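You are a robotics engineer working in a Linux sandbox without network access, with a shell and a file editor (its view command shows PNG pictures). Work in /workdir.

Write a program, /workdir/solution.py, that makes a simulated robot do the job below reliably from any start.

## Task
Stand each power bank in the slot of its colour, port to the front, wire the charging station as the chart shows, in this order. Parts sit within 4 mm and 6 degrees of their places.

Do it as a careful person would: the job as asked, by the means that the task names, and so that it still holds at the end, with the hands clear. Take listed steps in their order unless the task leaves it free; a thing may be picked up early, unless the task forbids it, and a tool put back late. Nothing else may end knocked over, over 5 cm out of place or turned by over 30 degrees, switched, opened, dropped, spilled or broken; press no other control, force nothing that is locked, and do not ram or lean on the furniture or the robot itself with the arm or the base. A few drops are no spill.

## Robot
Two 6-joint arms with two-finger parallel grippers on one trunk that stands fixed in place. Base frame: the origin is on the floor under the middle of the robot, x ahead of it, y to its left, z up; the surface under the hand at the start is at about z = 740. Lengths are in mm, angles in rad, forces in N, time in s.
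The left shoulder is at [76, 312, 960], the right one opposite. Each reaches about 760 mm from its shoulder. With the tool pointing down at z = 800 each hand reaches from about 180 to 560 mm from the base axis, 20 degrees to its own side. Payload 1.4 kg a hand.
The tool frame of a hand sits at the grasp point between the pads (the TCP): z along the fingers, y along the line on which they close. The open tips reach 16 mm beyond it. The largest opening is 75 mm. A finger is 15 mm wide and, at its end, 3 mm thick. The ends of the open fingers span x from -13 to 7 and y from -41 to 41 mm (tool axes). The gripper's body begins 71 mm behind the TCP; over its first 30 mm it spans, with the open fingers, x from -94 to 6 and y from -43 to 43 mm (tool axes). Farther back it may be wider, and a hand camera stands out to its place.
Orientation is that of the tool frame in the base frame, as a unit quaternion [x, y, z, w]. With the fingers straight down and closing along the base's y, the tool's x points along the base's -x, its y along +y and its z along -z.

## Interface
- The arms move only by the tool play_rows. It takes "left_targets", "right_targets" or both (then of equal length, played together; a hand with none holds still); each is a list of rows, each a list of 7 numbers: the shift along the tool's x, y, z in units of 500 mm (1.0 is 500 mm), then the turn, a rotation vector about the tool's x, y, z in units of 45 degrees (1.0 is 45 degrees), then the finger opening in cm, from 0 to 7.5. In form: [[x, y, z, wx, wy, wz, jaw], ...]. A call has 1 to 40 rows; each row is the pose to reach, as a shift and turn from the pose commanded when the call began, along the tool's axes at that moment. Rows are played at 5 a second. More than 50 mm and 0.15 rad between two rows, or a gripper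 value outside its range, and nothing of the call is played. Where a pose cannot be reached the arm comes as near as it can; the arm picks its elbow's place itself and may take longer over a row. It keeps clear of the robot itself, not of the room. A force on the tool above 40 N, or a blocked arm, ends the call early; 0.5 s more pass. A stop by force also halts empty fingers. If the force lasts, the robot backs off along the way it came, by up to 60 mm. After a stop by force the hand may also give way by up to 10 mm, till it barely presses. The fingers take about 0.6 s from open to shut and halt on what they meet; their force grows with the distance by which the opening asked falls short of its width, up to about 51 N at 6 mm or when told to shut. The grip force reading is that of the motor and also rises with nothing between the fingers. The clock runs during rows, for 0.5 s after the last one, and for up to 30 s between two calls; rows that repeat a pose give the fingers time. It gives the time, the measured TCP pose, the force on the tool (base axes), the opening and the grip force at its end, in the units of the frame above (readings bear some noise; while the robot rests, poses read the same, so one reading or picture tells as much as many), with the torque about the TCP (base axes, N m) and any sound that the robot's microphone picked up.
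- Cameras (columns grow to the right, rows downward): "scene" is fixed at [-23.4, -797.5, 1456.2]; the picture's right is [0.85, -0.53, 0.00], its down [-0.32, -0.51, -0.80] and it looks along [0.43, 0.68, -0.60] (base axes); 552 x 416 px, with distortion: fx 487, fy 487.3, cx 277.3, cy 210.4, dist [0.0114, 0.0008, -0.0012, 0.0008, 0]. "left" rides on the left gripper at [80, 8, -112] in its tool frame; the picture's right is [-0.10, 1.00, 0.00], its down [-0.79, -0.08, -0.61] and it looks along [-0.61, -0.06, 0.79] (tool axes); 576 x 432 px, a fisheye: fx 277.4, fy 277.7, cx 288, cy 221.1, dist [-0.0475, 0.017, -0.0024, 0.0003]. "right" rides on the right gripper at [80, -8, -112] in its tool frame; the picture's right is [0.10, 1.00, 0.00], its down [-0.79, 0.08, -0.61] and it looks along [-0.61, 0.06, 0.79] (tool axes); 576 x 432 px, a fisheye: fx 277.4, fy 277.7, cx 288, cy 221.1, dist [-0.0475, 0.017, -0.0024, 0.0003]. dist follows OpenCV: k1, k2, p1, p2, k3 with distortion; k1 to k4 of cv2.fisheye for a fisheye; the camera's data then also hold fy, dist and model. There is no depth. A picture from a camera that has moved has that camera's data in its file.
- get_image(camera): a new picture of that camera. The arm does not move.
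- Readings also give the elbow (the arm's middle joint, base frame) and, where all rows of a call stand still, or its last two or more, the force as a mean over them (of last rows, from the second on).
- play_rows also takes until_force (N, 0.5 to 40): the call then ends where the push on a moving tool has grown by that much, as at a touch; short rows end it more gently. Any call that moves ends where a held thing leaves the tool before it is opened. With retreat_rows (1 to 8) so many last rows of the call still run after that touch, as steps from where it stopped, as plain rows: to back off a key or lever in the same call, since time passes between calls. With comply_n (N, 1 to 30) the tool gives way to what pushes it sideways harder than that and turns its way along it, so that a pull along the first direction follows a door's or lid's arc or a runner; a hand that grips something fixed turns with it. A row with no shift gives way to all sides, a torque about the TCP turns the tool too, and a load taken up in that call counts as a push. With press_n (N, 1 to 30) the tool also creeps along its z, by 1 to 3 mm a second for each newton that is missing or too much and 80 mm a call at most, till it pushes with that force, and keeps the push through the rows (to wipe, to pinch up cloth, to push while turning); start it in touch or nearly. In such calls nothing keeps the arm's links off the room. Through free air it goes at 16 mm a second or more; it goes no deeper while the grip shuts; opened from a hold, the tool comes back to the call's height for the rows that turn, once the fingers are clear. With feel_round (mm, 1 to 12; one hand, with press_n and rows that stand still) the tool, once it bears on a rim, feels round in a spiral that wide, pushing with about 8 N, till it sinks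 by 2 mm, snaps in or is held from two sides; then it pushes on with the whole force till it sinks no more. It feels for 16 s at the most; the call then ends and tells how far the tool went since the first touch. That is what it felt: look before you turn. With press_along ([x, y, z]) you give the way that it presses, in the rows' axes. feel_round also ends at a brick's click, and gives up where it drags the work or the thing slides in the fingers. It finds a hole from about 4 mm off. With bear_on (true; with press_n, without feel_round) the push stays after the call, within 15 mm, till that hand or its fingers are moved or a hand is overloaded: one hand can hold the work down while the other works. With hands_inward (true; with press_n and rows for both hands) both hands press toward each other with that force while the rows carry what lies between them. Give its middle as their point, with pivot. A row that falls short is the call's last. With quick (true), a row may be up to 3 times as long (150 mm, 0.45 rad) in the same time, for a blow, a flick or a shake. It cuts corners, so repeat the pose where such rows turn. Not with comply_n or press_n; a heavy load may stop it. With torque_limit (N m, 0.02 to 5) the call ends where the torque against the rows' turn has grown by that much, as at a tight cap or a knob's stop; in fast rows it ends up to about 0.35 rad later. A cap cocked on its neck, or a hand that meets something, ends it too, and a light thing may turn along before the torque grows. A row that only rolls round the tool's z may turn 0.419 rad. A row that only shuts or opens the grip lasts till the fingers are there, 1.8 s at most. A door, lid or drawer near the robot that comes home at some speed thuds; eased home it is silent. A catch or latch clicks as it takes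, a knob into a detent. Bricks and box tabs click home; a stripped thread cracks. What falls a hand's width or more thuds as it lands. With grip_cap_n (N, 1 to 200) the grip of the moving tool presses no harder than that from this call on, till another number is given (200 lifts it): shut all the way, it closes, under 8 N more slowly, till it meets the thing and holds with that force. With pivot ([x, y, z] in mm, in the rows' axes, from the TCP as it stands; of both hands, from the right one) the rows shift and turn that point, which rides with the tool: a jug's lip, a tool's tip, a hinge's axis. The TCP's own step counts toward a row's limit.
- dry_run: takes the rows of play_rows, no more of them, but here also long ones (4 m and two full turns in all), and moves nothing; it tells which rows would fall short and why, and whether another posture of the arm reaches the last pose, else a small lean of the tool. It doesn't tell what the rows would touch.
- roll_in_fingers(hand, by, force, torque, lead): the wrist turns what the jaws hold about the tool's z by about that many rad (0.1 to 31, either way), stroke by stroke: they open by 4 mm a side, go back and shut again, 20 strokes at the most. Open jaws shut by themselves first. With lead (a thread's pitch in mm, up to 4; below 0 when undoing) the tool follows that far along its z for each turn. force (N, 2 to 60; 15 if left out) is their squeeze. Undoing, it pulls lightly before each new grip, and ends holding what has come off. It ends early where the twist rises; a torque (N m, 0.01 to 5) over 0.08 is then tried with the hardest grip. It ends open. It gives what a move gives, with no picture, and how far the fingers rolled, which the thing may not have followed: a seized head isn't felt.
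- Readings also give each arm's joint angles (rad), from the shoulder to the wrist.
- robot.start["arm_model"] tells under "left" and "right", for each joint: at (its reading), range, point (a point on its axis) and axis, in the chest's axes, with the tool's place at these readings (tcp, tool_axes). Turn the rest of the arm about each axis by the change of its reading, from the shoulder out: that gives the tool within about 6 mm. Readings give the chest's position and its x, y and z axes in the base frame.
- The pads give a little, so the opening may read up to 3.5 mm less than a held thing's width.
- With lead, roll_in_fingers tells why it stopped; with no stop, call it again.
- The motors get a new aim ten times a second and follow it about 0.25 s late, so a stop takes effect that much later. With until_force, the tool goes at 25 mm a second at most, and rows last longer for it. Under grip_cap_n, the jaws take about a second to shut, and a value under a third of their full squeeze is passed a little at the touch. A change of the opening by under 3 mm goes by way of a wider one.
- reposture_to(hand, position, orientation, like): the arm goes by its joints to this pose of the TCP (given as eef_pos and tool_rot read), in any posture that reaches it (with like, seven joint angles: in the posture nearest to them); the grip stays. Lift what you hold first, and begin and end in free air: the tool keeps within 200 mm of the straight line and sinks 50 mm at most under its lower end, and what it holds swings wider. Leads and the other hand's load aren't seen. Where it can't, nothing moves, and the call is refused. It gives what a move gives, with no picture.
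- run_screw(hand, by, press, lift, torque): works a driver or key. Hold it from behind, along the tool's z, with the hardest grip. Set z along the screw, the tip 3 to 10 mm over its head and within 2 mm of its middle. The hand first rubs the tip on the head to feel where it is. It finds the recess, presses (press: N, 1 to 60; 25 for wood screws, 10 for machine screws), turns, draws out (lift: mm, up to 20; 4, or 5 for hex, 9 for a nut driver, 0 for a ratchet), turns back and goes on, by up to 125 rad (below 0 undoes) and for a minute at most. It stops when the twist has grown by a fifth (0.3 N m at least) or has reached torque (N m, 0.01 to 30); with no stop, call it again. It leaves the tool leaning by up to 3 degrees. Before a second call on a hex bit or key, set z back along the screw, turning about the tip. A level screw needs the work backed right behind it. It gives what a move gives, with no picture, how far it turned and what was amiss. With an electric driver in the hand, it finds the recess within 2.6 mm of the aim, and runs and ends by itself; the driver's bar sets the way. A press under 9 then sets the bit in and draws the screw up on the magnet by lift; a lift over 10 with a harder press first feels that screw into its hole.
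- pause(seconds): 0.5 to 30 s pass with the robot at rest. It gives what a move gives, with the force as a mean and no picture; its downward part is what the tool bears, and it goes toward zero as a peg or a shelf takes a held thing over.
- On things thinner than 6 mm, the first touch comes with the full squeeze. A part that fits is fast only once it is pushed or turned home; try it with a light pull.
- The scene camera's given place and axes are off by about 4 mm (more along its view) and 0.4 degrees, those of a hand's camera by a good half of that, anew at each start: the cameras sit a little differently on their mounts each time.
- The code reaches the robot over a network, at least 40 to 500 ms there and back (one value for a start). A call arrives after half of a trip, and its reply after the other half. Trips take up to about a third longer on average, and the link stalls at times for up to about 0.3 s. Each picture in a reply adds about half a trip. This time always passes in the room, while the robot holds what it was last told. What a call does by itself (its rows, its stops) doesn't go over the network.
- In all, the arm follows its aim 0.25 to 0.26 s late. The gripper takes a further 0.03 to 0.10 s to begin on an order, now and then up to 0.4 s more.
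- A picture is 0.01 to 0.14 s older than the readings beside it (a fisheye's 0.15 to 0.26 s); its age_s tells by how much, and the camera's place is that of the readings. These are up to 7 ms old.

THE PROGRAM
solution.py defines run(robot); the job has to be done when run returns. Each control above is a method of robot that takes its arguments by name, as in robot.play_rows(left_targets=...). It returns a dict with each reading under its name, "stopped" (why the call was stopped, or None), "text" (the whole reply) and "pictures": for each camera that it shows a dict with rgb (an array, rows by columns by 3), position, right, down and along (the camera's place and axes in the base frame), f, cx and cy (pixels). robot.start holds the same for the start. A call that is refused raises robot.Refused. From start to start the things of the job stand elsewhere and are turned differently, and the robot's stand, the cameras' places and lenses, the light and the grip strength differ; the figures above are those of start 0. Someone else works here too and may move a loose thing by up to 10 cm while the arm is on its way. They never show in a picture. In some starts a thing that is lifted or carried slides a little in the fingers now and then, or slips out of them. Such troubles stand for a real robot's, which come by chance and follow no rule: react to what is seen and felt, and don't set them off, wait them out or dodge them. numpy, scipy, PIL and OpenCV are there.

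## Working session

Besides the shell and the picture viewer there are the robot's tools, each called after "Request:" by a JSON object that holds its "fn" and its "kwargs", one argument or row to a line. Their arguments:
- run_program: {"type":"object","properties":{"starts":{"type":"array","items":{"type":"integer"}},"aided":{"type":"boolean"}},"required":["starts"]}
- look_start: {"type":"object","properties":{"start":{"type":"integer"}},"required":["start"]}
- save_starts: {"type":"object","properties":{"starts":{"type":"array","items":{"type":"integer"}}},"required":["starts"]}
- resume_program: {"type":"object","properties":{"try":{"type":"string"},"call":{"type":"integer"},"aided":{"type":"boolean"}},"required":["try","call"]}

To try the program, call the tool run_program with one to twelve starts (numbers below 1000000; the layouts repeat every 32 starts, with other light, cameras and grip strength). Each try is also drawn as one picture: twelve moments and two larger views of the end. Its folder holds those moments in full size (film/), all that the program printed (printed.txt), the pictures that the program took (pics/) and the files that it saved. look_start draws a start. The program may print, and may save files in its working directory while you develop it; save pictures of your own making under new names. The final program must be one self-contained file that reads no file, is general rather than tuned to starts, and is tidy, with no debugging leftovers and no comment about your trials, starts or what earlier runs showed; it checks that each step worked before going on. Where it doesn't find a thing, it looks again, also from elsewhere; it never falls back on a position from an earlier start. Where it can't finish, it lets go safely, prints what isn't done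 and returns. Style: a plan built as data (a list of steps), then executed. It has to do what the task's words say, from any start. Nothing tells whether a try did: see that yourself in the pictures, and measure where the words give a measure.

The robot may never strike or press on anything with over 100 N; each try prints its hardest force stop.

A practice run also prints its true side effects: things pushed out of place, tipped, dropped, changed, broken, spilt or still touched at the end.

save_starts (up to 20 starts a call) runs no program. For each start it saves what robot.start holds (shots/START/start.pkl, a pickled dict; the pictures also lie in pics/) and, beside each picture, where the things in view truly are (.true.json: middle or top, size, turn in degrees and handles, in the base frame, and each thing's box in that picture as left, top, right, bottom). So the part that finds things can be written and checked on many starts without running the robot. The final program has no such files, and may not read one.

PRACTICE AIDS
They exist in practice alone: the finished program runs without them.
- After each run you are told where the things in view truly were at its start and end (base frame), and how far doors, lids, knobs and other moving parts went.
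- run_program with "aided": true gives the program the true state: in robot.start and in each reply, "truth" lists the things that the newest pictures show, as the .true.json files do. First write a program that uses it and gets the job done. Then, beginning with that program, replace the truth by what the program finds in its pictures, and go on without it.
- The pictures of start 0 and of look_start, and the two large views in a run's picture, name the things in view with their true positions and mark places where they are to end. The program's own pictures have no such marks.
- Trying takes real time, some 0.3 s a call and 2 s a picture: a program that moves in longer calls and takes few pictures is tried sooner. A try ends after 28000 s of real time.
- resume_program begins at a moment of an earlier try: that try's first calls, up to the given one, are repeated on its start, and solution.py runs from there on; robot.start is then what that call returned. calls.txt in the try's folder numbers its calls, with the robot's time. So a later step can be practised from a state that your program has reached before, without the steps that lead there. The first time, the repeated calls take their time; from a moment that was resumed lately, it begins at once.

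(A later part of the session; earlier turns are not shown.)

```bash
cd /workdir && wc -l src/*.py && cat src/85_hands.py
```

```text
    14 src/00_head.py
    98 src/10_geom.py
    84 src/20_picture.py
   173 src/30_shape.py
   170 src/40_things.py
   329 src/50_arm.py
   244 src/60_sight.py
   167 src/70_ways.py
   342 src/80_job.py
   353 src/85_hands.py
   213 src/90_skills.py
    91 src/99_plan.py
  2278 total
# ---------------------------------------------------------------- taking up, carrying and setting down

HOVER = 45.0
HOOKS = [65, 45, 90, 28, 110]   # how far behind a plug its cable may be hooked
OPEN_LINE = -110.0              # at this x, before the station, a hand has the most room
SLACK_SPAN = 140.0              # between ports as near as this a lead has the slack for a loop
HANGING = 345.0                 # a lead hangs clear of the table from a plug that is held so high
LAYING = [(0, 295), (70, 275), (140, 230), (195, 165), (230, 95), (245, 50)]        # distance gone, height
RESTING_PLACES = grid(np.arange(-170, 200, 22), np.arange(-520, 521, 22), np.arange(-180, 180, 15) * DEG)


def hover(tool):
    return shifted(tool, HOVER * unit(UP - tool[:3, 2]))


def behind_cable(plug, axes, hook, step):
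    """The tool's pose with the shut fingers on the table, so that this step takes them into a plug's cable."""
    frame, size = upright(plug)
    bottom = apply(frame, (0, 0, -size[2] / 2)) - hook * rz(heading(frame))[:, 0]
    across = abs(unit(step) @ rz(heading(frame))[:, 1])
    return fingers_on(bottom - 16 / across * unit(step), axes, 0)


def tool_yaw(tool):
    return np.arctan2(-tool[0, 1], tool[1, 1])


class Handler(Workplace):
    """Gets a bank or a plug into a hand, held so that it can go home."""

    def __init__(self, robot):
        super().__init__(robot)
        self.tangled = set()            # the inks of leads that have fallen

    # ---- which grips lead home

    def tool_at_home(self, arm, thing, hold, leeway=0.0):
        """The tool's pose with the thing at home (a plug: either way up), if the hand can be there."""
        home = self.home(thing)
        for T in (home, home @ pose(axes=rx(np.pi)))[:1 if thing.is_bank else 2]:
            tool = T @ inv(hold)
            start = lifted(tool, 45) if thing.is_bank else shifted(tool, -45 * T[:3, 0])
            lean = np.arctan2(tool[:3, 2] @ home[:3, 0], -tool[2, 2]) / DEG
            along = apply(inv(home) @ tool, FINGERTIP)[0]
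            fits = -20 < lean < 45 if thing.is_bank else \
                abs(lean - 33) < 9 + 3 * leeway and -13 < along < 4 + leeway + min(lean - 33, 4) / 2
            if fits and abs(tool[2, 1]) < 0.1 \
                    and all(arm.joints_for(one, (2 - leeway) * DEG) is not None for one in (tool, start)):
                return tool
        return None

    def turn_home(self, thing, T):
        """How far a thing at T must turn to go home. A plug must not put a loop into a lead that has no slack."""
        local = inv(self.station) @ T
        if thing.is_bank or not self.partner(thing).placed:
            return -heading(local)
        anchor = self.port_y(self.partner(thing).port)
        span = self.port_y(thing.port) - anchor
        if abs(span) < SLACK_SPAN:
            return -heading(local)
        chord = np.arctan2(local[1, 3] - anchor, local[0, 3] + 20) % (2 * np.pi)
        likeliest = chord + (-50 if thing.kind == "small" else 50) * DEG         # by the bend that a lead keeps
        return 2 * np.pi * (span < 0) - likeliest - wrap(heading(local) - likeliest)

    def choose_grip(self, thing, T=None, most=np.inf):
        """The best (cost, arm, grip) for a thing, if it lay at T."""
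        T = thing.pose if T is None else T
        frame, size = upright(thing, T)
        room, best = self.room(thing), (most, None, None)
        if not thing.is_bank and self.partner(thing).pose is not None:
            room.add(self.partner(thing).pose, self.partner(thing).shape.boxes[:1] + [[3], [-3]])
        unwound, fallen = abs(self.turn_home(thing, T)) <= np.pi, has_fallen(thing, T)
        for rank, arm in enumerate(self.nearest_arms((frame[:3, 3] + self.home(thing)[:3, 3]) / 2)):
            for grip in (bank_grips if thing.is_bank else plug_grips)(*size):
                cost, tool = grip.cost + 0.5 * rank, frame @ grip.tool
                if cost >= best[0]:
                    break
                if arm.joints_for(tool, 2 * DEG) is None:
                    continue
                if not fallen and (not unwound or self.tool_at_home(arm, thing, squared(inv(tool) @ T)) is None):
                    cost += REGRIP
                if cost >= best[0] or arm.joints_for(hover(tool)) is None:
                    continue
                balls = hand_balls(grip.opening)
                gap = min(room.clearance(tool, balls), room.clearance(hover(tool), balls))
                cost += max(0, 8 - gap) / 2
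                if gap > 2 and over_table(tool, balls[balls[:, 3] > 0]) > 8 and cost < best[0]:
                    best = cost, arm, grip
        return best

    # ---- taking up

    def fetch(self, things):
        """Gets one of these things, by choice the first, into a hand, so that it can go home. Returns the arm."""
        look_again = False
        for turn in range(9):
            seen = self.find(things, (0, 30, -30)[turn % 3])
            thing = min(seen, key=lambda one: (self.choose_grip(one)[0] + 8 * (one.port != things[0].port),
                                               one.pose[0, 3]))
            if thing.is_bank and not thing.port_seen and not has_fallen(thing):
                self.look_for_port(thing)
            awkward = self.choose_grip(thing)[1] is None
            look_again = not look_again and (has_fallen(thing) or awkward and len(seen) < len(things))
            if look_again:
                continue
            if awkward:
                self.rake(thing, HOOKS[turn % 3:] + HOOKS[:turn % 3])
                continue
            arm = self.take(thing)
            if arm is not None:
                if abs(self.turn_home(thing, thing.pose)) <= np.pi \
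                        and self.tool_at_home(arm, thing, arm.hold, 0.5) is not None:
                    return arm
                self.set_down(arm)
        raise Trouble(f"no good grip on the {things[0]}")

    def take(self, thing):
        """Picks up a thing that has just been seen. Returns the arm, or None if the thing is gone."""
        for again in range(4):
            _, arm, grip = self.choose_grip(thing)
            if arm is None:
                return None
            before = upright(thing)[0]
            self.go(arm, hover(before @ grip.tool), jaw=grip.opening)
            if not self.see_again(self.look(arm), thing):
                return None
            frame = upright(thing)[0]
            change = offset(before, frame) / (1 + again / 2)
            if np.linalg.norm(change[:3]) < 10 and np.linalg.norm(change[3:]) < 12 * DEG \
                    and arm.joints_for(frame @ grip.tool) is not None:
                self.close_on(arm, thing, grip)
                return arm
        return None

    def see_again(self, view, thing):
        """Finds a thing anew from close by, as this hand's camera has it."""
        into, fits = adjoint(inv(thing.pose) @ upright(thing)[0]), []
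        expected = inv(view.camera) @ thing.pose
        for height in (1, 4)[view.station is None:]:
            doubt = into @ spread((4, 4, height), (1, 1, 5) if thing.is_bank else (3, 1 + height, 5)) @ into.T
            for seen in (expected, best_swing(view.picture, thing.shape, expected, 25)):
                fits.append(fit_shape(view.picture, thing.shape, seen, doubt,
                                      (10, 7, 4, 2, 2)[not thing.is_bank:], expected))
        fit = max(fits, key=lambda one: min(one.share, 0.88))
        if fit.share > 0.62 and fit.found > 15:
            thing.pose = self.facing(view, thing, levelled(thing, view.camera @ fit.pose))
            return True
        return thing in self.spot(view, [thing])

    def close_on(self, arm, thing, grip):
        """Goes down round a thing, shuts the fingers, and lifts it a little."""
        frame, size = upright(thing)
        tool = goal = frame @ grip.tool
        way = unit(tool[:3, 3] - hover(tool)[:3, 3])
        allowed = (8, grip.spare - 1, 6) if thing.is_bank else (3.5, grip.spare - 1, 3.5)
        for _ in range(3):
            arm.stroke(goal, way, 30, 0 if thing.is_bank else 2.5)
            miss = apply(arm.tool, FINGERTIP) - apply(tool, FINGERTIP)
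            if (np.abs(miss @ frame[:3, :3]) < allowed).all():
                break
            goal = shifted(goal, -0.5 * np.clip(miss, -4, 4))
        else:
            arm.slide(hover(tool), free=False)
            raise Trouble(f"the fingers don't get round the {thing}")
        arm.grip(0, 1)
        if not -2.7 < arm.opening - size[1] < (1.5 if thing.is_bank else 0.5):
            arm.grip(grip.opening, 1)
            arm.slide(hover(tool), free=False)
            raise Trouble(f"the fingers didn't shut on the {thing}")
        arm.held, arm.hold, thing.placed = thing, squared(inv(arm.tool) @ thing.pose), False
        arm.slide(lifted(arm.tool, 12) if thing.is_bank else hover(tool), 8, free=False, rest=0)

    def see_held(self, arm, view):
        """Measures how the thing lies in the fingers."""
        thing, picture = arm.held, view.picture
        if arm.opening < thing.size.min() - 4:
            raise Trouble(f"the {thing} slipped out")
        if not thing.is_bank:
            picture = copy.copy(picture)
            picture.clear = np.ones_like(picture.clear)
        shape = thing.shape if thing.is_bank else plug_ends(thing.kind, thing.ink, True)
        across = np.abs(arm.hold[1, :3]).round()
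        for slack in (1, 3, 6):
            doubt = spread(np.where(across, 0.25, slack * np.array([3, 1, 1])), np.where(across, 4 * slack, 0.3))
            fit = fit_shape(picture, shape, inv(arm.mount) @ arm.hold, doubt, (5 * slack, 3 * slack, 4, 3, 2, 2))
            if fit.share > (0.55 if thing.is_bank else 0.7) and fit.found > 10:
                arm.hold = arm.mount @ fit.pose
                return True
        return False

    def rake(self, plug, hooks):
        """Hooks the shut fingers behind the cable of a plug that can't be gripped, and draws it into the open."""
        if plug.is_bank:
            raise Trouble(f"no way to grip the {plug}")
        arm, axes, hook, step = self.way_to_rake(plug, hooks)
        self.go(arm, hover(behind_cable(plug, axes, hook, step)), jaw=0)
        self.see_again(self.look(arm), plug)
        tool = behind_cable(plug, axes, hook, step)
        self.lose(plug, plug.pose[:3, 3] + 0.6 * step)
        arm.stroke(tool, unit(tool[:3, 3] - hover(tool)[:3, 3]), 30, 2)
        arm.rub(shifted(tool, step), 2)
        arm.slide(hover(shifted(tool, step - 10 * unit(step))), free=False, rest=0)

    def way_to_rake(self, plug, hooks):
        """The arm, the tool's axes, the place along the cable and the step for raking a plug's lead."""
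        place, room, balls = plug.pose[:3, 3], self.room(), hand_balls(0)
        wanted = (OPEN_LINE - self.local(place)[0]) * self.station[:3, 0]
        length = np.clip(np.linalg.norm(wanted), 60, 70 if self.partner(plug).placed else 140)

        def drawback(way):
            nose = apply(plug.pose, (15, 0, 0)) + 0.9 * length * way
            crowding = max(0, 45 - room.clearance(pose(nose), np.zeros((1, 4)))) / 60
            return crowding - way @ unit(wanted) + 0.3 * abs(way @ plug.pose[:3, 0])

        turns = grid([-90, 90], [0, -20, 20, -40, 40]).sum(1)
        ways = sorted([rz(heading(plug.pose) + turn * DEG)[:, 0] for turn in turns], key=drawback)
        stances = sorted(grid([20, 35, 45, 0, -20], [0, -25, 25, -50, 50], [0, -45, 45, -80, 80]),
                         key=lambda stance: abs(stance[0] - 20) + abs(stance[1]) + abs(stance[2]))
        for way, part, hook in itertools.product(ways[:5], (1, 0.6), hooks):
            step = part * length * way
            for arm, (lean, yaw, spin) in itertools.product(self.nearest_arms(place), stances):
                axes = tool_axes(bearing(arm, place) + yaw * DEG, lean * DEG) @ rz(spin * DEG)
                tool = behind_cable(plug, axes, hook, step)
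                poses = [shifted(tool, gone * step) for gone in np.linspace(0, 1, 6)]
                poses += [hover(poses[0]), hover(poses[-1])]
                if way @ axes[:, 2] < 0.1 and all(arm.joints_for(T, 3 * DEG) is not None for T in poses) \
                        and all(room.clearance(T, balls) > 6 for T in poses):
                    return arm, axes, hook, step
        raise Trouble(f"no way to get at the {plug}")

    # ---- carrying

    def carry(self, arm, tool):
        """Takes the held plug to a pose. The lead's loose end is drawn along, or else lifted and laid down."""
        plug, other, goal = arm.held, self.partner(arm.held), (tool @ arm.hold)[:3, 3]
        if not other.placed:
            side = 1 if self.port_y(other.port) - self.port_y(plug.port) > SLACK_SPAN else -1
            end = self.trailing(arm, goal)
            if end is None or plug.ink in self.tangled or side * (self.local(end)[1] - self.port_y(plug.port)) < 60:
                end = self.lay(arm, tool, side)
            self.lose(other, end)
        self.go(arm, tool)

    def is_crowded(self, point):
        """Tells if a place on the table is under the bow of a wired lead, or too near the ports."""
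        x, y, _ = self.local(point)
        bows = [[self.port_y(plug.port) for plug in lead] for lead in self.leads.values()
                if all(plug.placed for plug in lead)]
        return any(np.hypot((y - (a + b) / 2) / (abs(a - b) / 2 + 30), x / 175) < 1 for a, b in bows)

    def trailing(self, arm, goal):
        """Where the loose end comes to lie if the held plug is drawn to `goal`; None if that won't do."""
        end, room = self.place_of(self.partner(arm.held)), self.room()
        if end is None:
            return None
        for point in np.linspace((arm.tool @ arm.hold)[:3, 3], goal, 12)[1:] * [1, 1, 0] + end[2] * UP:
            span = np.linalg.norm(end - point)
            end = point + (end - point) * min(1, LEAD_SPAN / span)
            cable = np.linspace(point, end, 12)[:1 if span < LEAD_SPAN else 11]
            if room.clearance(np.eye(4), np.c_[cable, np.full(len(cable), 5)]) < 0:
                return None
        return None if self.is_crowded(end) else end

    def lay(self, arm, tool, side):
        """Lifts a lead till it hangs, and lays it out from one side to this pose. Returns where its end lands."""
        plug, room, balls = arm.held, self.room(), self.balls(arm)
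        goal = self.local((tool @ arm.hold)[:3, 3])
        landing = apply(self.station, (-130, goal[1] + side * LAYING[-1][0], 0))
        along = -side * self.station[:3, 1]
        turn = wrap(np.arctan2(along[1], along[0]) - heading(tool @ arm.hold))
        postures = []
        for distance, height in [(0, HANGING)] + LAYING:
            for part in (1, 0.85, 0.7, 0.55, 0.4, 0):
                axes = rz(part * turn) @ tool[:3, :3]
                q = leant(arm, pose(landing + distance * along + height * UP - axes @ arm.hold[:3, 3], axes))
                if q is not None and room.clearance(arm.tool_at(q), balls) > 12 \
                        and over_table(arm.tool_at(q), balls) > 15:
                    postures.append(q)
                    break
        if len(postures) < 3:
            raise Trouble(f"no room to lay out the lead of the {plug}")
        self.move(arm, postures[0], height=HANGING + 30, rest=5)
        arm.follow(swing(postures, 25), rest=0)
        self.tangled.discard(plug.ink)
        return landing

    # ---- setting down

    def resting_place(self, arm):
        """The tool's pose for setting the held thing down where it can be gripped better."""
        thing, room, balls, now = arm.held, self.room(), self.balls(arm), arm.tool @ arm.hold
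        anchor = None if thing.is_bank or not self.partner(thing).placed else self.partner(thing).pose
        stance = best_stance(thing, arm.hold)
        extent, hold = np.abs(stance) @ thing.size, arm.hold @ pose(axes=stance.T)
        tilted = 0.1 < abs(stance[2, 2]) < 0.9
        half = np.maximum(extent, thing.size) / 2 + (10, 14, 0)
        footprint = grid(np.arange(-half[0], half[0] + 1, 4), np.arange(-half[1], half[1] + 1, 4), [0])
        places, needed = RESTING_PLACES, self.turn_home(thing, thing.pose)
        left = needed - wrap(places[:, 2] + heading(self.station) - heading(thing.pose))
        costs = np.linalg.norm(places[:, :2] - self.local(self.home(thing)[:3, 3])[:2] + (110, 0), axis=1) / 4 \
            + np.linalg.norm(places[:, :2] - self.local(now[:3, 3])[:2], axis=1) / 8 \
            + np.abs(wrap(left) if anchor is None else left) / DEG / 2
        best = np.inf, None
        for i in np.argsort(costs):
            if costs[i] > best[0]:
                break
            T = self.station @ pose((*places[i, :2], extent[2] / 2 + 8 * tilted), rz(places[i, 2]))
            if anchor is not None and apart(T @ pose((-30, 0, 0)), anchor @ pose((-30, 0, 0))) > 0.9 * LEAD_SPAN:
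                continue
            tool = T @ inv(hold)
            if arm.joints_for(tool, 2 * DEG) is None:
                continue
            cost = costs[i] + (0 if self.is_bare(apply(T, footprint)) else 1000 if thing.is_bank else 150)
            turned = tool_yaw(tool) - tool_yaw(arm.tool)
            if cost > best[0] or (anchor is not None and abs(self.turn_home(thing, T) + turned - needed) > np.pi):
                continue
            tool = lifted(tool, max(0.0, -over_table(tool, balls)))
            if arm.joints_for(hover(tool)) is None or room.clearance(tool, balls) < 12:
                continue
            if not thing.is_bank and anchor is None and self.trailing(arm, T[:3, 3]) is None:
                cost += 200
            if cost < best[0] and self.choose_grip(thing, T if tilted else T @ pose(axes=stance), 1.1)[1] is None:
                cost += 200 if thing.is_bank else 60
            best = min(best, (cost, tool), key=lambda pair: pair[0])
        if best[0] > 1000:
            raise Trouble(f"no room to set the {thing} down")
        return best[1]

    def set_down(self, arm):
        thing, tool, hold = arm.held, self.resting_place(arm), arm.hold
        if thing.is_bank:
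            self.go(arm, lifted(tool, 12))
            self.see_held(arm, self.look(arm))
            if arm.joints_for(tool @ hold @ inv(arm.hold)) is not None:
                tool = tool @ hold @ inv(arm.hold)
        else:
            if not self.partner(thing).placed:
                end = self.trailing(arm, (tool @ hold)[:3, 3])
                self.lose(self.partner(thing), tool[:3, 3] if end is None else end)
            self.go(arm, lifted(tool, 25))
        arm.slide(lifted(tool, -2), 4, free=False)
        self.release(arm, hover(tool))

    def release(self, arm, away):
        """Lets go where the hand is, and withdraws."""
        thing = arm.held
        thing.pose = arm.tool @ arm.hold
        arm.play([arm.joints], 1)
        arm.held = None
        arm.grip(arm.opening + 13, 1)
        arm.slide(away, 7, free=False, rest=0)
```

```bash
cd /workdir && cat src/70_ways.py
```

```text
# ---------------------------------------------------------------- keeping clear, and ways to grip

ROBOT_BODY = np.array([[(-200, -430, 500), (163, 430, 915)], [(-60, 230, 900), (125, 370, 1080)],
                       [(-60, -370, 900), (125, -230, 1080)]], float)
HALF_TURN = pose(axes=rz(np.pi))
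REGRIP = 6.0                    # what a grip costs more if the thing must be set down again


class Room:
    """Boxes that the hand keeps clear of: a list of (pose, boxes in that frame)."""

    def __init__(self, groups):
        self.groups = []
        for T, boxes in groups:
            self.add(T, boxes)

    def add(self, T, boxes):
        self.groups.append((inv(T), boxes.mean(1), (boxes[:, 1] - boxes[:, 0]) / 2))

    def clearance(self, T, balls):
        points, least = apply(T, balls[:, :3]), np.inf
        for into, middles, halves in self.groups:
            beyond = np.abs(apply(into, points)[:, None] - middles) - halves
            distance = np.linalg.norm(np.maximum(beyond, 0), axis=2) + np.minimum(beyond.max(2), 0)
            least = min(least, (distance.min(1) - balls[:, 3]).min())
        return least


def over_table(T, balls):
    return (apply(T, balls[:, :3])[:, 2] - balls[:, 3]).min() - TABLE


def thing_balls(thing, T=np.eye(4)):
    """Points on a thing, in the frame that its pose T is given in."""
    points = np.concatenate([grid(*[np.linspace(a, b, 2 + int((b - a) / 15)) for a, b in box.T])
                             for box in thing.shape.boxes[:2]])
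    return np.c_[apply(T, points), np.zeros(len(points))]


def bearing(arm, point):
    return np.arctan2(*(point - SHOULDERS[arm.hand])[1::-1])


def leant(arm, T, most=60):
    """Joint angles for the tool at T, leant outward about its fingertips as far as that needs; or None."""
    tip = apply(T, FINGERTIP)
    out = rz(bearing(arm, tip))
    for lean in range(0, most + 1, 10):
        axes = out @ ry(-lean * DEG) @ out.T @ T[:3, :3]
        q = arm.joints_for(pose(tip - axes @ FINGERTIP, axes))
        if q is not None:
            return q
    return None


def raised(arm, q, height):
    """A posture with the fingers so much higher, leant outward and drawn in as far as that needs."""
    T, out = lifted(arm.tool_at(q), height), rz(q[0])
    for lean, inward in sorted(grid(np.arange(0, 61, 10), np.arange(-40, 201, 20)),
                               key=lambda pair: pair[0] + abs(pair[1])):
        found = arm.joints_for(pose(T[:3, 3] - inward * out[:, 0], out @ ry(-lean * DEG) @ out.T @ T[:3, :3]))
        if found is not None:
            return found
    return q


def swing(postures, step=40):
    """Joint angles from one posture to the next, gentle at the end."""
    path = []
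    for a, b in zip(postures, postures[1:]):
        count = int(max(np.linalg.norm((b - a) * LEVERS), 330 * np.abs(b - a).max()) / step) + 1
        path.extend(np.linspace(a, b, count + 1)[1:])
    before = path[-2] if len(path) > 1 else postures[0]
    return path[:-1] + [before + (path[-1] - before) * part for part in (0.6, 0.9, 1.0)]


def viewpoint(target, yaw, lean, distance):
    """A pose of the tool from which its camera has a free view of the target."""
    axes = tool_axes(yaw, lean)
    return pose(target - axes @ (EYE + distance * np.array([-0.3, 0, 0.954])), axes)


def upright(thing, T=None):
    """A frame on the thing with z as near to up as may be and y across it, and its size in that frame."""
    T = thing.pose if T is None else T
    turn = max(ON_EDGE + FLAT + ON_END * thing.is_bank, key=lambda one: T[2, :3] @ one[:, 2])
    return T @ pose(axes=turn), thing.size @ np.abs(turn).round()


def has_fallen(thing, T=None):
    T = thing.pose if T is None else T
    return thing.is_bank and T is not None and upright(thing, T)[1][2] != BANK[2]


def best_stance(thing, hold):
    """The best way to turn a held thing for setting it down, with the hand still above it.

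    A bank that lay flat comes to stand on its end, and one from there on its edge. A plug that is held by its
    broad sides is tilted, so that it drops flat.
    """
    stances = ON_EDGE * int(abs(hold[1, 1]) > 0.7)
    stances += ON_END + FLAT if thing.is_bank else [rx(roll * DEG) for roll in (-40, 40, -140, 140)]
    return min(stances, key=lambda stance: max(stance[2] @ hold[2, :3], -0.54))


def levelled(thing, T, eye=None):
    """A pose made level if it nearly is; and moved along the line of sight from `eye` to rest on the table."""
    frame, size = upright(thing, T)
    above, place = frame[2, 3] - TABLE - size[2] / 2, frame[:3, 3]
    if frame[2, 2] < np.cos((9 if above < 4 else 5) * DEG):
        return T
    if eye is not None and above < 4:
        place = place - (place - eye) * above / (place - eye)[2]
    return pose(place, rz(heading(frame))) @ inv(frame) @ T


def squared(hold):
    """How a thing lies in the hand once the pads have shut on it, if it lay at `hold` before."""
    k = 1 + np.abs(hold[1, 1:3]).argmax()
    turn = Rotation.align_vectors([[0, np.sign(hold[1, k]), 0]], [hold[:3, k]])[0].as_matrix()
    return pose(hold[:3, 3] * [1, 0, 1], turn @ hold[:3, :3])


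@dataclass
class Grip:
    """A way to take a thing: the tool's pose in the thing's upright frame, and the opening beforehand."""
    tool: np.ndarray
    opening: float
    spare: float                # room between each open finger and the thing
    cost: float


def fingers_on(point, axes, opening):
    """The tool's pose with the fingertips' middle over a point and their lowest corner level with it."""
    corners = grid([FINGER[0, 1], FINGER_BACK], [-opening / 2 - 3, opening / 2 + 3], [0]) @ axes.T
    return pose(point - corners[:, 2].min() * UP - axes @ FINGERTIP, axes)


@functools.cache
def plug_grips(*size):
    grips = []
    for back, skew, lean, roll, spare in grid([0, 1], [0, -15, 15, -30, 30], [33, 28, 40, 20, 0, -20, -35, 45],
                                              [0, -7, 7], [7, 4]):
        axes = rx(roll * DEG) @ tool_axes((180 * back + skew) * DEG, lean * DEG)
        opening = (2 * spare + size[1] + 12 * abs(np.sin(skew * DEG))) / np.cos(skew * DEG)
        cost = abs(skew) / 10 + abs(roll) / 4 + abs(lean - 33) / 20 + (7 - spare) / 2
        grips.append(Grip(fingers_on(np.array([-1.0, 0, -size[2] / 2]), axes, opening), opening, spare, cost))
    return sorted(grips, key=lambda grip: grip.cost)


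@functools.cache
def bank_grips(*size):
    """A fallen bank is best gripped with a strong lean: it can then be given a quarter turn."""
    leans = {15: 0, 0: 0.75, 30: 0.75, 42: 1.35, -15: 1.5} if size[2] == BANK[2] else \
        {43: 0, 50: 0, 37: 1, 20: REGRIP, 0: REGRIP, -15: REGRIP}
    grips = []
    for back, lean, along, gap, skew, roll in grid([0, 1], list(leans), [0, -15, 15, -30, 30], [24, 16, 10],
                                                   [0, -15, 15, -30, 30], [0, -10, 10, -20, 20]):
        axes = rx(roll * DEG) @ tool_axes((180 * back + skew) * DEG, lean * DEG)
        tip = np.array([along, 0.0, size[2] / 2 - max(18, 0.36 * size[2])])
        opening = size[1] + gap + 0.5 * abs(skew) + 0.3 * abs(roll)
        cost = leans[lean] + (along / 15) ** 2 + (24 - gap) / 8 + abs(skew) / 3 + abs(roll) / 2
        if opening <= WIDE_OPEN and abs(along) < 0.4 * size[0]:
            grips.append(Grip(pose(tip - axes @ FINGERTIP, axes), opening, gap / 2, cost))
    return sorted(grips, key=lambda grip: grip.cost)
```

```bash
cd /workdir && cat src/90_skills.py src/99_plan.py
```

```text
# ---------------------------------------------------------------- standing banks and pushing plugs home

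NOSE_DOWN = 5 * DEG             # a bank that is tilted so clears the lip of its slot
PLUG_PLAY = {"large": (1.0, 0.85), "small": (1.0, 0.8), "round": (0.65, 0.65)}      # in the port: across, up
AIMS = grid(np.arange(-4, 4.1, 0.25), np.arange(-5, 5.1, 0.25))                     # round the mouth: across, up
TOUCH_SAG = np.array([0.0, 1.0])        # a plug that presses on a face reads so much too low
LARGEST_GAP = 1.7


class Worker(Handler):
    """Stands banks in their slots, pushes plugs into ports, and checks both."""

    inspected = False

    # ---- banks

    def stand(self, bank):
        """Stands a bank in its slot: between the walls, back to the end, then down."""
        arm = self.fetch([bank])

        def tool_at(*place):
            return self.slot(bank) @ pose(place, ry(-NOSE_DOWN)) @ inv(arm.hold)

        def height():
            return apply(inv(self.slot(bank)), apply(arm.tool, arm.hold[:3, 3]))[2]

        self.go(arm, tool_at(-6, 0, 42))
        self.see_held(arm, self.look(arm))
        for across in (0, 0, 1.5, -1.5, 0, 3, -3, 1, -1):
            arm.stroke(tool_at(-5, across, 26), -UP, 16, 8)
            if height() < 20:
                break
        else:
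            raise Trouble(f"the {bank} doesn't go into its slot")
        for back in (7, 12, 17):
            arm.slide(tool_at(back, 0, 16), 3, free=False, rest=1)
            arm.slide(tool_at(back - 2, 0, -1), 3, free=False)
            if height() < 4:
                break
        self.release(arm, lifted(arm.tool, 45))
        if not self.check_bank(arm, bank):
            raise Trouble(f"the {bank} doesn't stand right")

    def check_bank(self, arm, bank):
        """Checks by its port that a bank is down in its slot, the right way round."""
        for yaw in (0, 20, -20):
            port = apply(self.slot(bank), BANK_PORT)
            self.go(arm, viewpoint(port, heading(self.station) + yaw * DEG, 35 * DEG, 215), jaw=WIDE_OPEN)
            if self.see_port(self.look(arm), bank):
                bank.placed = True
                return True
        bank.placed = bank.port_seen = False
        return False

    def see_port(self, view, bank):
        """Tells if a bank's port is where it belongs, and measures how far to the side it is."""
        plainness, across, up = spot_port(view, bank.ink, self.slot(bank)) or (0, 0, 0)
        seen = plainness > 1.5 * PLAIN_PORT and abs(across) < 3.5 and -4 < up < 1
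        if seen:
            bank.pose = self.slot(bank) @ pose((0, across, 0))
        return seen

    # ---- plugs

    def connect(self, plugs):
        """Pushes one of these plugs home in its port."""
        arm = self.fetch(plugs)
        self.push_in(arm)
        self.leave_plug(arm)

    def leave_plug(self, arm):
        plug = arm.held
        plug.placed = True
        try:
            self.release(arm, shifted(lifted(arm.tool, 32), -16 * self.station[:3, 0]))
        finally:
            plug.pose = self.home(plug)

    def tip_place(self, arm):
        """Where the tip of the held plug is, from the mouth of its port: in, across and up."""
        plug = arm.held
        tip = apply(arm.tool @ arm.hold, [plug.size[0] / 2 + PLUGS[plug.kind][1][0], 0, 0])
        return apply(inv(self.mouth(plug.port)), tip)

    def push_in(self, arm):
        """Feels for the port with light touches, and pushes the held plug home."""
        plug = arm.held
        tip = PLUGS[plug.kind][1][0]

        def tool_at(depth, across=0.0, up=0.0, dip=0):
            tool, mouth = self.tool_at_home(arm, plug, arm.hold, 1.5), self.mouth(plug.port)
            if tool is None:
                raise Trouble(f"the {plug} has slid in the fingers")
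            return mouth @ pose((depth, across, up), ry(dip * DEG)) @ pose((-tip, 0, 0)) @ inv(mouth) @ tool

        room, balls = self.room(), self.balls(arm)
        starts = [(depth, 0, 10, dip) for dip in (22, 12, 0) for depth in (-90, -75, -60)]
        start = next((one for one in starts if arm.joints_for(tool_at(*one), DEG) is not None
                      and room.clearance(tool_at(*one), balls) > 8), (-45, 0, 10, 0))
        chance = (1 + ((AIMS / [0.8, 1.2]) ** 2).sum(1) / 4) ** -3.0
        nearness = np.exp(-0.5 * ((AIMS[:, None] - AIMS) ** 2).sum(2) / 0.9 ** 2)
        self.carry(arm, tool_at(*start))
        for _ in range(3):
            self.see_held(arm, self.look(arm))
            arm.slide(tool_at(-22), 9, rest=3)
            self.look(arm)
            drift = np.zeros(2)
            self.link.heard("snap")
            for touches in range(6):
                aim, axes = AIMS[(nearness @ chance).argmax()], self.mouth(plug.port)[:3, :3]
                arm.stroke(tool_at(0, *(aim - drift)), axes[:, 0], 18, 5)
                depth = self.tip_place(arm)[0]
                if depth < -7:
                    break
                if not touches:         # the face tells how far off the plug is along the camera's line of sight
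                    arm.hold = inv(arm.tool) @ shifted(arm.tool @ arm.hold, axes @ [-1, 0, 0.35] * (depth + 0.4))
                touch = self.tip_place(arm)[1:] + TOUCH_SAG
                if self.drive_home(arm):
                    return
                drift += 0.3 * (touch - aim)
                chance *= 1 - 0.85 * np.exp(-(((AIMS - touch) / PLUG_PLAY[plug.kind]) ** 2).sum(1) ** 2)
            arm.slide(tool_at(-20), 5, rest=0, free=False)
            arm.slide(tool_at(*start), rest=3)
        raise Trouble(f"the {plug} doesn't find its port")

    def drive_home(self, arm):
        """Shoves a plug that has met something, and harder if it has entered. Tells if it snapped home."""
        mouth = self.mouth(arm.held.port)
        for force in (20, 26, 32):
            if self.link.heard("snap"):
                return True
            if force > 20 and self.tip_place(arm)[0] < 1.5:
                return False
            arm.shove(force * mouth[:3, 0], mouth[:3, 3])
        return self.link.heard("snap")

    def see_gap(self, view, plug):
        """How far a plug stands out of its port; None if that doesn't show, and infinity if it is gone."""
        seat, shape = self.home(plug), plug_ends(plug.kind, plug.ink, False)
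        pixels = view.pixels(apply(seat, grid([-12, -10, -8], [-2, 0, 2], [0])))
        if not view.picture.shows(pixels).all():
            return None
        if view.picture.nearest(view.masks[plug.ink], pixels).mean() < 0.3:
            return np.inf
        fit = max((view.fit(shape, seat @ pose((-gap, 0, 0)), spread((3, 1, 0.4), (3, 1, 2)), (4, 3, 2, 2))
                   for gap in (0, 4, 8)), key=lambda one: min(one.share, 0.8))
        return -offset(seat, fit.pose)[0] if fit.share > 0.65 else None

    def press_home(self, plug):
        """Takes hold of a plug that has crept out of its port, and pushes it back in."""
        grip = plug_grips(*plug.size)[0]
        for arm in self.nearest_arms(plug.pose[:3, 3]):
            if all(arm.joints_for(T, DEG) is not None for T in (plug.pose @ grip.tool, hover(plug.pose @ grip.tool))):
                self.go(arm, hover(plug.pose @ grip.tool), jaw=grip.opening)
                self.look(arm)
                tool = plug.pose @ grip.tool
                arm.stroke(tool, unit(tool[:3, 3] - hover(tool)[:3, 3]), 30, 0)
                arm.grip(0, 1)
                arm.held, arm.hold = plug, inv(arm.tool) @ plug.pose
                self.link.heard("snap")
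                self.drive_home(arm)
                self.leave_plug(arm)
                return

    def check_plugs(self):
        """Looks at each plug that was pushed home, and sees to those that aren't. Tells if all were."""
        plugs = [thing for thing in self.standing() if not thing.is_bank]
        view, sound = None, True
        for plug in sorted(plugs, key=lambda one: -self.port_y(one.port)):
            y, gap = self.port_y(plug.port), None
            if view is not None and abs(self.local(view.camera[:3, 3])[1] - y) < 70:
                gap = self.see_gap(view, plug)
            for aside, yaw in ((-35, 0), (0, 30), (0, -30)):
                if gap is None or gap > LARGEST_GAP:
                    view = self.look_at(apply(self.station, (-26, y + aside, PORT_HEIGHT)), 200, yaw, plugs, True)
                    gap = gap if view is None else self.see_gap(view, plug)
            if gap == np.inf:
                plug.placed = False
                self.lose(plug, apply(self.home(plug), (-60, 0, 0)))
            elif gap is None or gap > LARGEST_GAP:
                plug.pose = self.home(plug) @ pose((-(gap or 0), 0, 0))
                self.press_home(plug)
            sound &= gap is not None and gap <= LARGEST_GAP
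        return sound

    # ---- after trouble

    def recover(self):
        """Leaves the hands empty and clear of the table."""
        for arm in self.arms.values():
            thing = arm.held
            if thing is not None:
                with contextlib.suppress(Trouble):
                    arm.grip(0, 2)
            if thing is not None and arm.opening > thing.size.min() - 4:
                try:
                    away = 45 * UP if thing.is_bank else -30 * self.station[:3, 0]
                    if self.room().clearance(arm.tool, self.balls(arm)) < 10:
                        arm.slide(shifted(arm.tool, away), 6, free=False)
                    thing.pose = arm.tool @ arm.hold
                    self.set_down(arm)
                except Trouble as trouble:
                    print(f"The {thing} is let go where it is: {trouble}.")
            if arm.held is not None:
                thing.placed = False
                self.lose(thing, arm.tool[:3, 3])
                if not thing.is_bank:
                    self.tangled.add(thing.ink)
                arm.held = None
                with contextlib.suppress(Trouble):
                    arm.grip(arm.opening + 15, 1)


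# ---------------------------------------------------------------- the job

@dataclass
class Survey:
    """Find the station, the chart and the loose things."""

    def is_done(self, worker):
        return worker.surveyed

    def do(self, worker):
        worker.survey()


@dataclass
class Stand:
    """Stand the bank of this colour in its slot."""
    ink: str

    def is_done(self, worker):
        return worker.banks[self.ink].placed

    def do(self, worker):
        worker.stand(worker.banks[self.ink])


@dataclass
class Wire:
    """Push both plugs of the lead of this colour home. Its ends are (kind of plug, port)."""
    ink: str
    ends: list

    def is_done(self, worker):
        return all(plug.placed for plug in worker.leads[self.ink])

    def do(self, worker):
        lead = worker.leads[self.ink]
        free = [(kind, port) for kind, port in self.ends if not any(p.placed and p.port == port for p in lead)]
        loose = [plug for plug in lead if not plug.placed]
        for plug in loose:
            plug.port = next(port for kind, port in free if kind == plug.kind)
        worker.connect(sorted(loose, key=lambda plug: plug.port != free[0][1]))


@dataclass
class Inspect:
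    """See that all plugs are still fully home; push back or wire again those that aren't."""
    wiring: list

    def is_done(self, worker):
        return worker.inspected

    def do(self, worker):
        worker.inspected = worker.check_plugs()
        if not all([carry_out(worker, step) for step in self.wiring]) or not worker.inspected:
            raise Trouble("not all plugs were home")


# A lead's first end is that for the farther port, so that the other trails to the side of its own.
WIRING = [Wire("red", [("large", "hub 1"), ("small", "red bank")]),
          Wire("green", [("small", "green bank"), ("large", "hub 2")]),
          Wire("blue", [("large", "hub 3"), ("small", "blue bank")]),
          Wire("yellow", [("large", "hub DOCK"), ("small", "dock")]),
          Wire("dark", [("round", "hub IN"), ("round", "supply")])]
PLAN = [Survey(), Stand("blue"), Stand("red"), Stand("green"), *WIRING, Inspect(WIRING)]
TRIES = 6


def carry_out(worker, step):
    """Works at a step till it is done, or has gone wrong too often. Tells if it is done."""
    troubles = 0
    while not step.is_done(worker) and troubles < TRIES:
        try:
            step.do(worker)
        except Trouble as trouble:
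            print(f"Trouble: {trouble}.")
            troubles += 1
            worker.recover()
    return step.is_done(worker)


def run(robot):
    worker = Worker(robot)
    for step in PLAN:
        if not carry_out(worker, step):
            break
    worker.park()
    for thing in worker.things():
        if not thing.placed:
            print(f"Not done: the {thing} is not in its place.")
    if not worker.inspected:
        print("Not done: the plugs weren't all seen to be fully home.")
```

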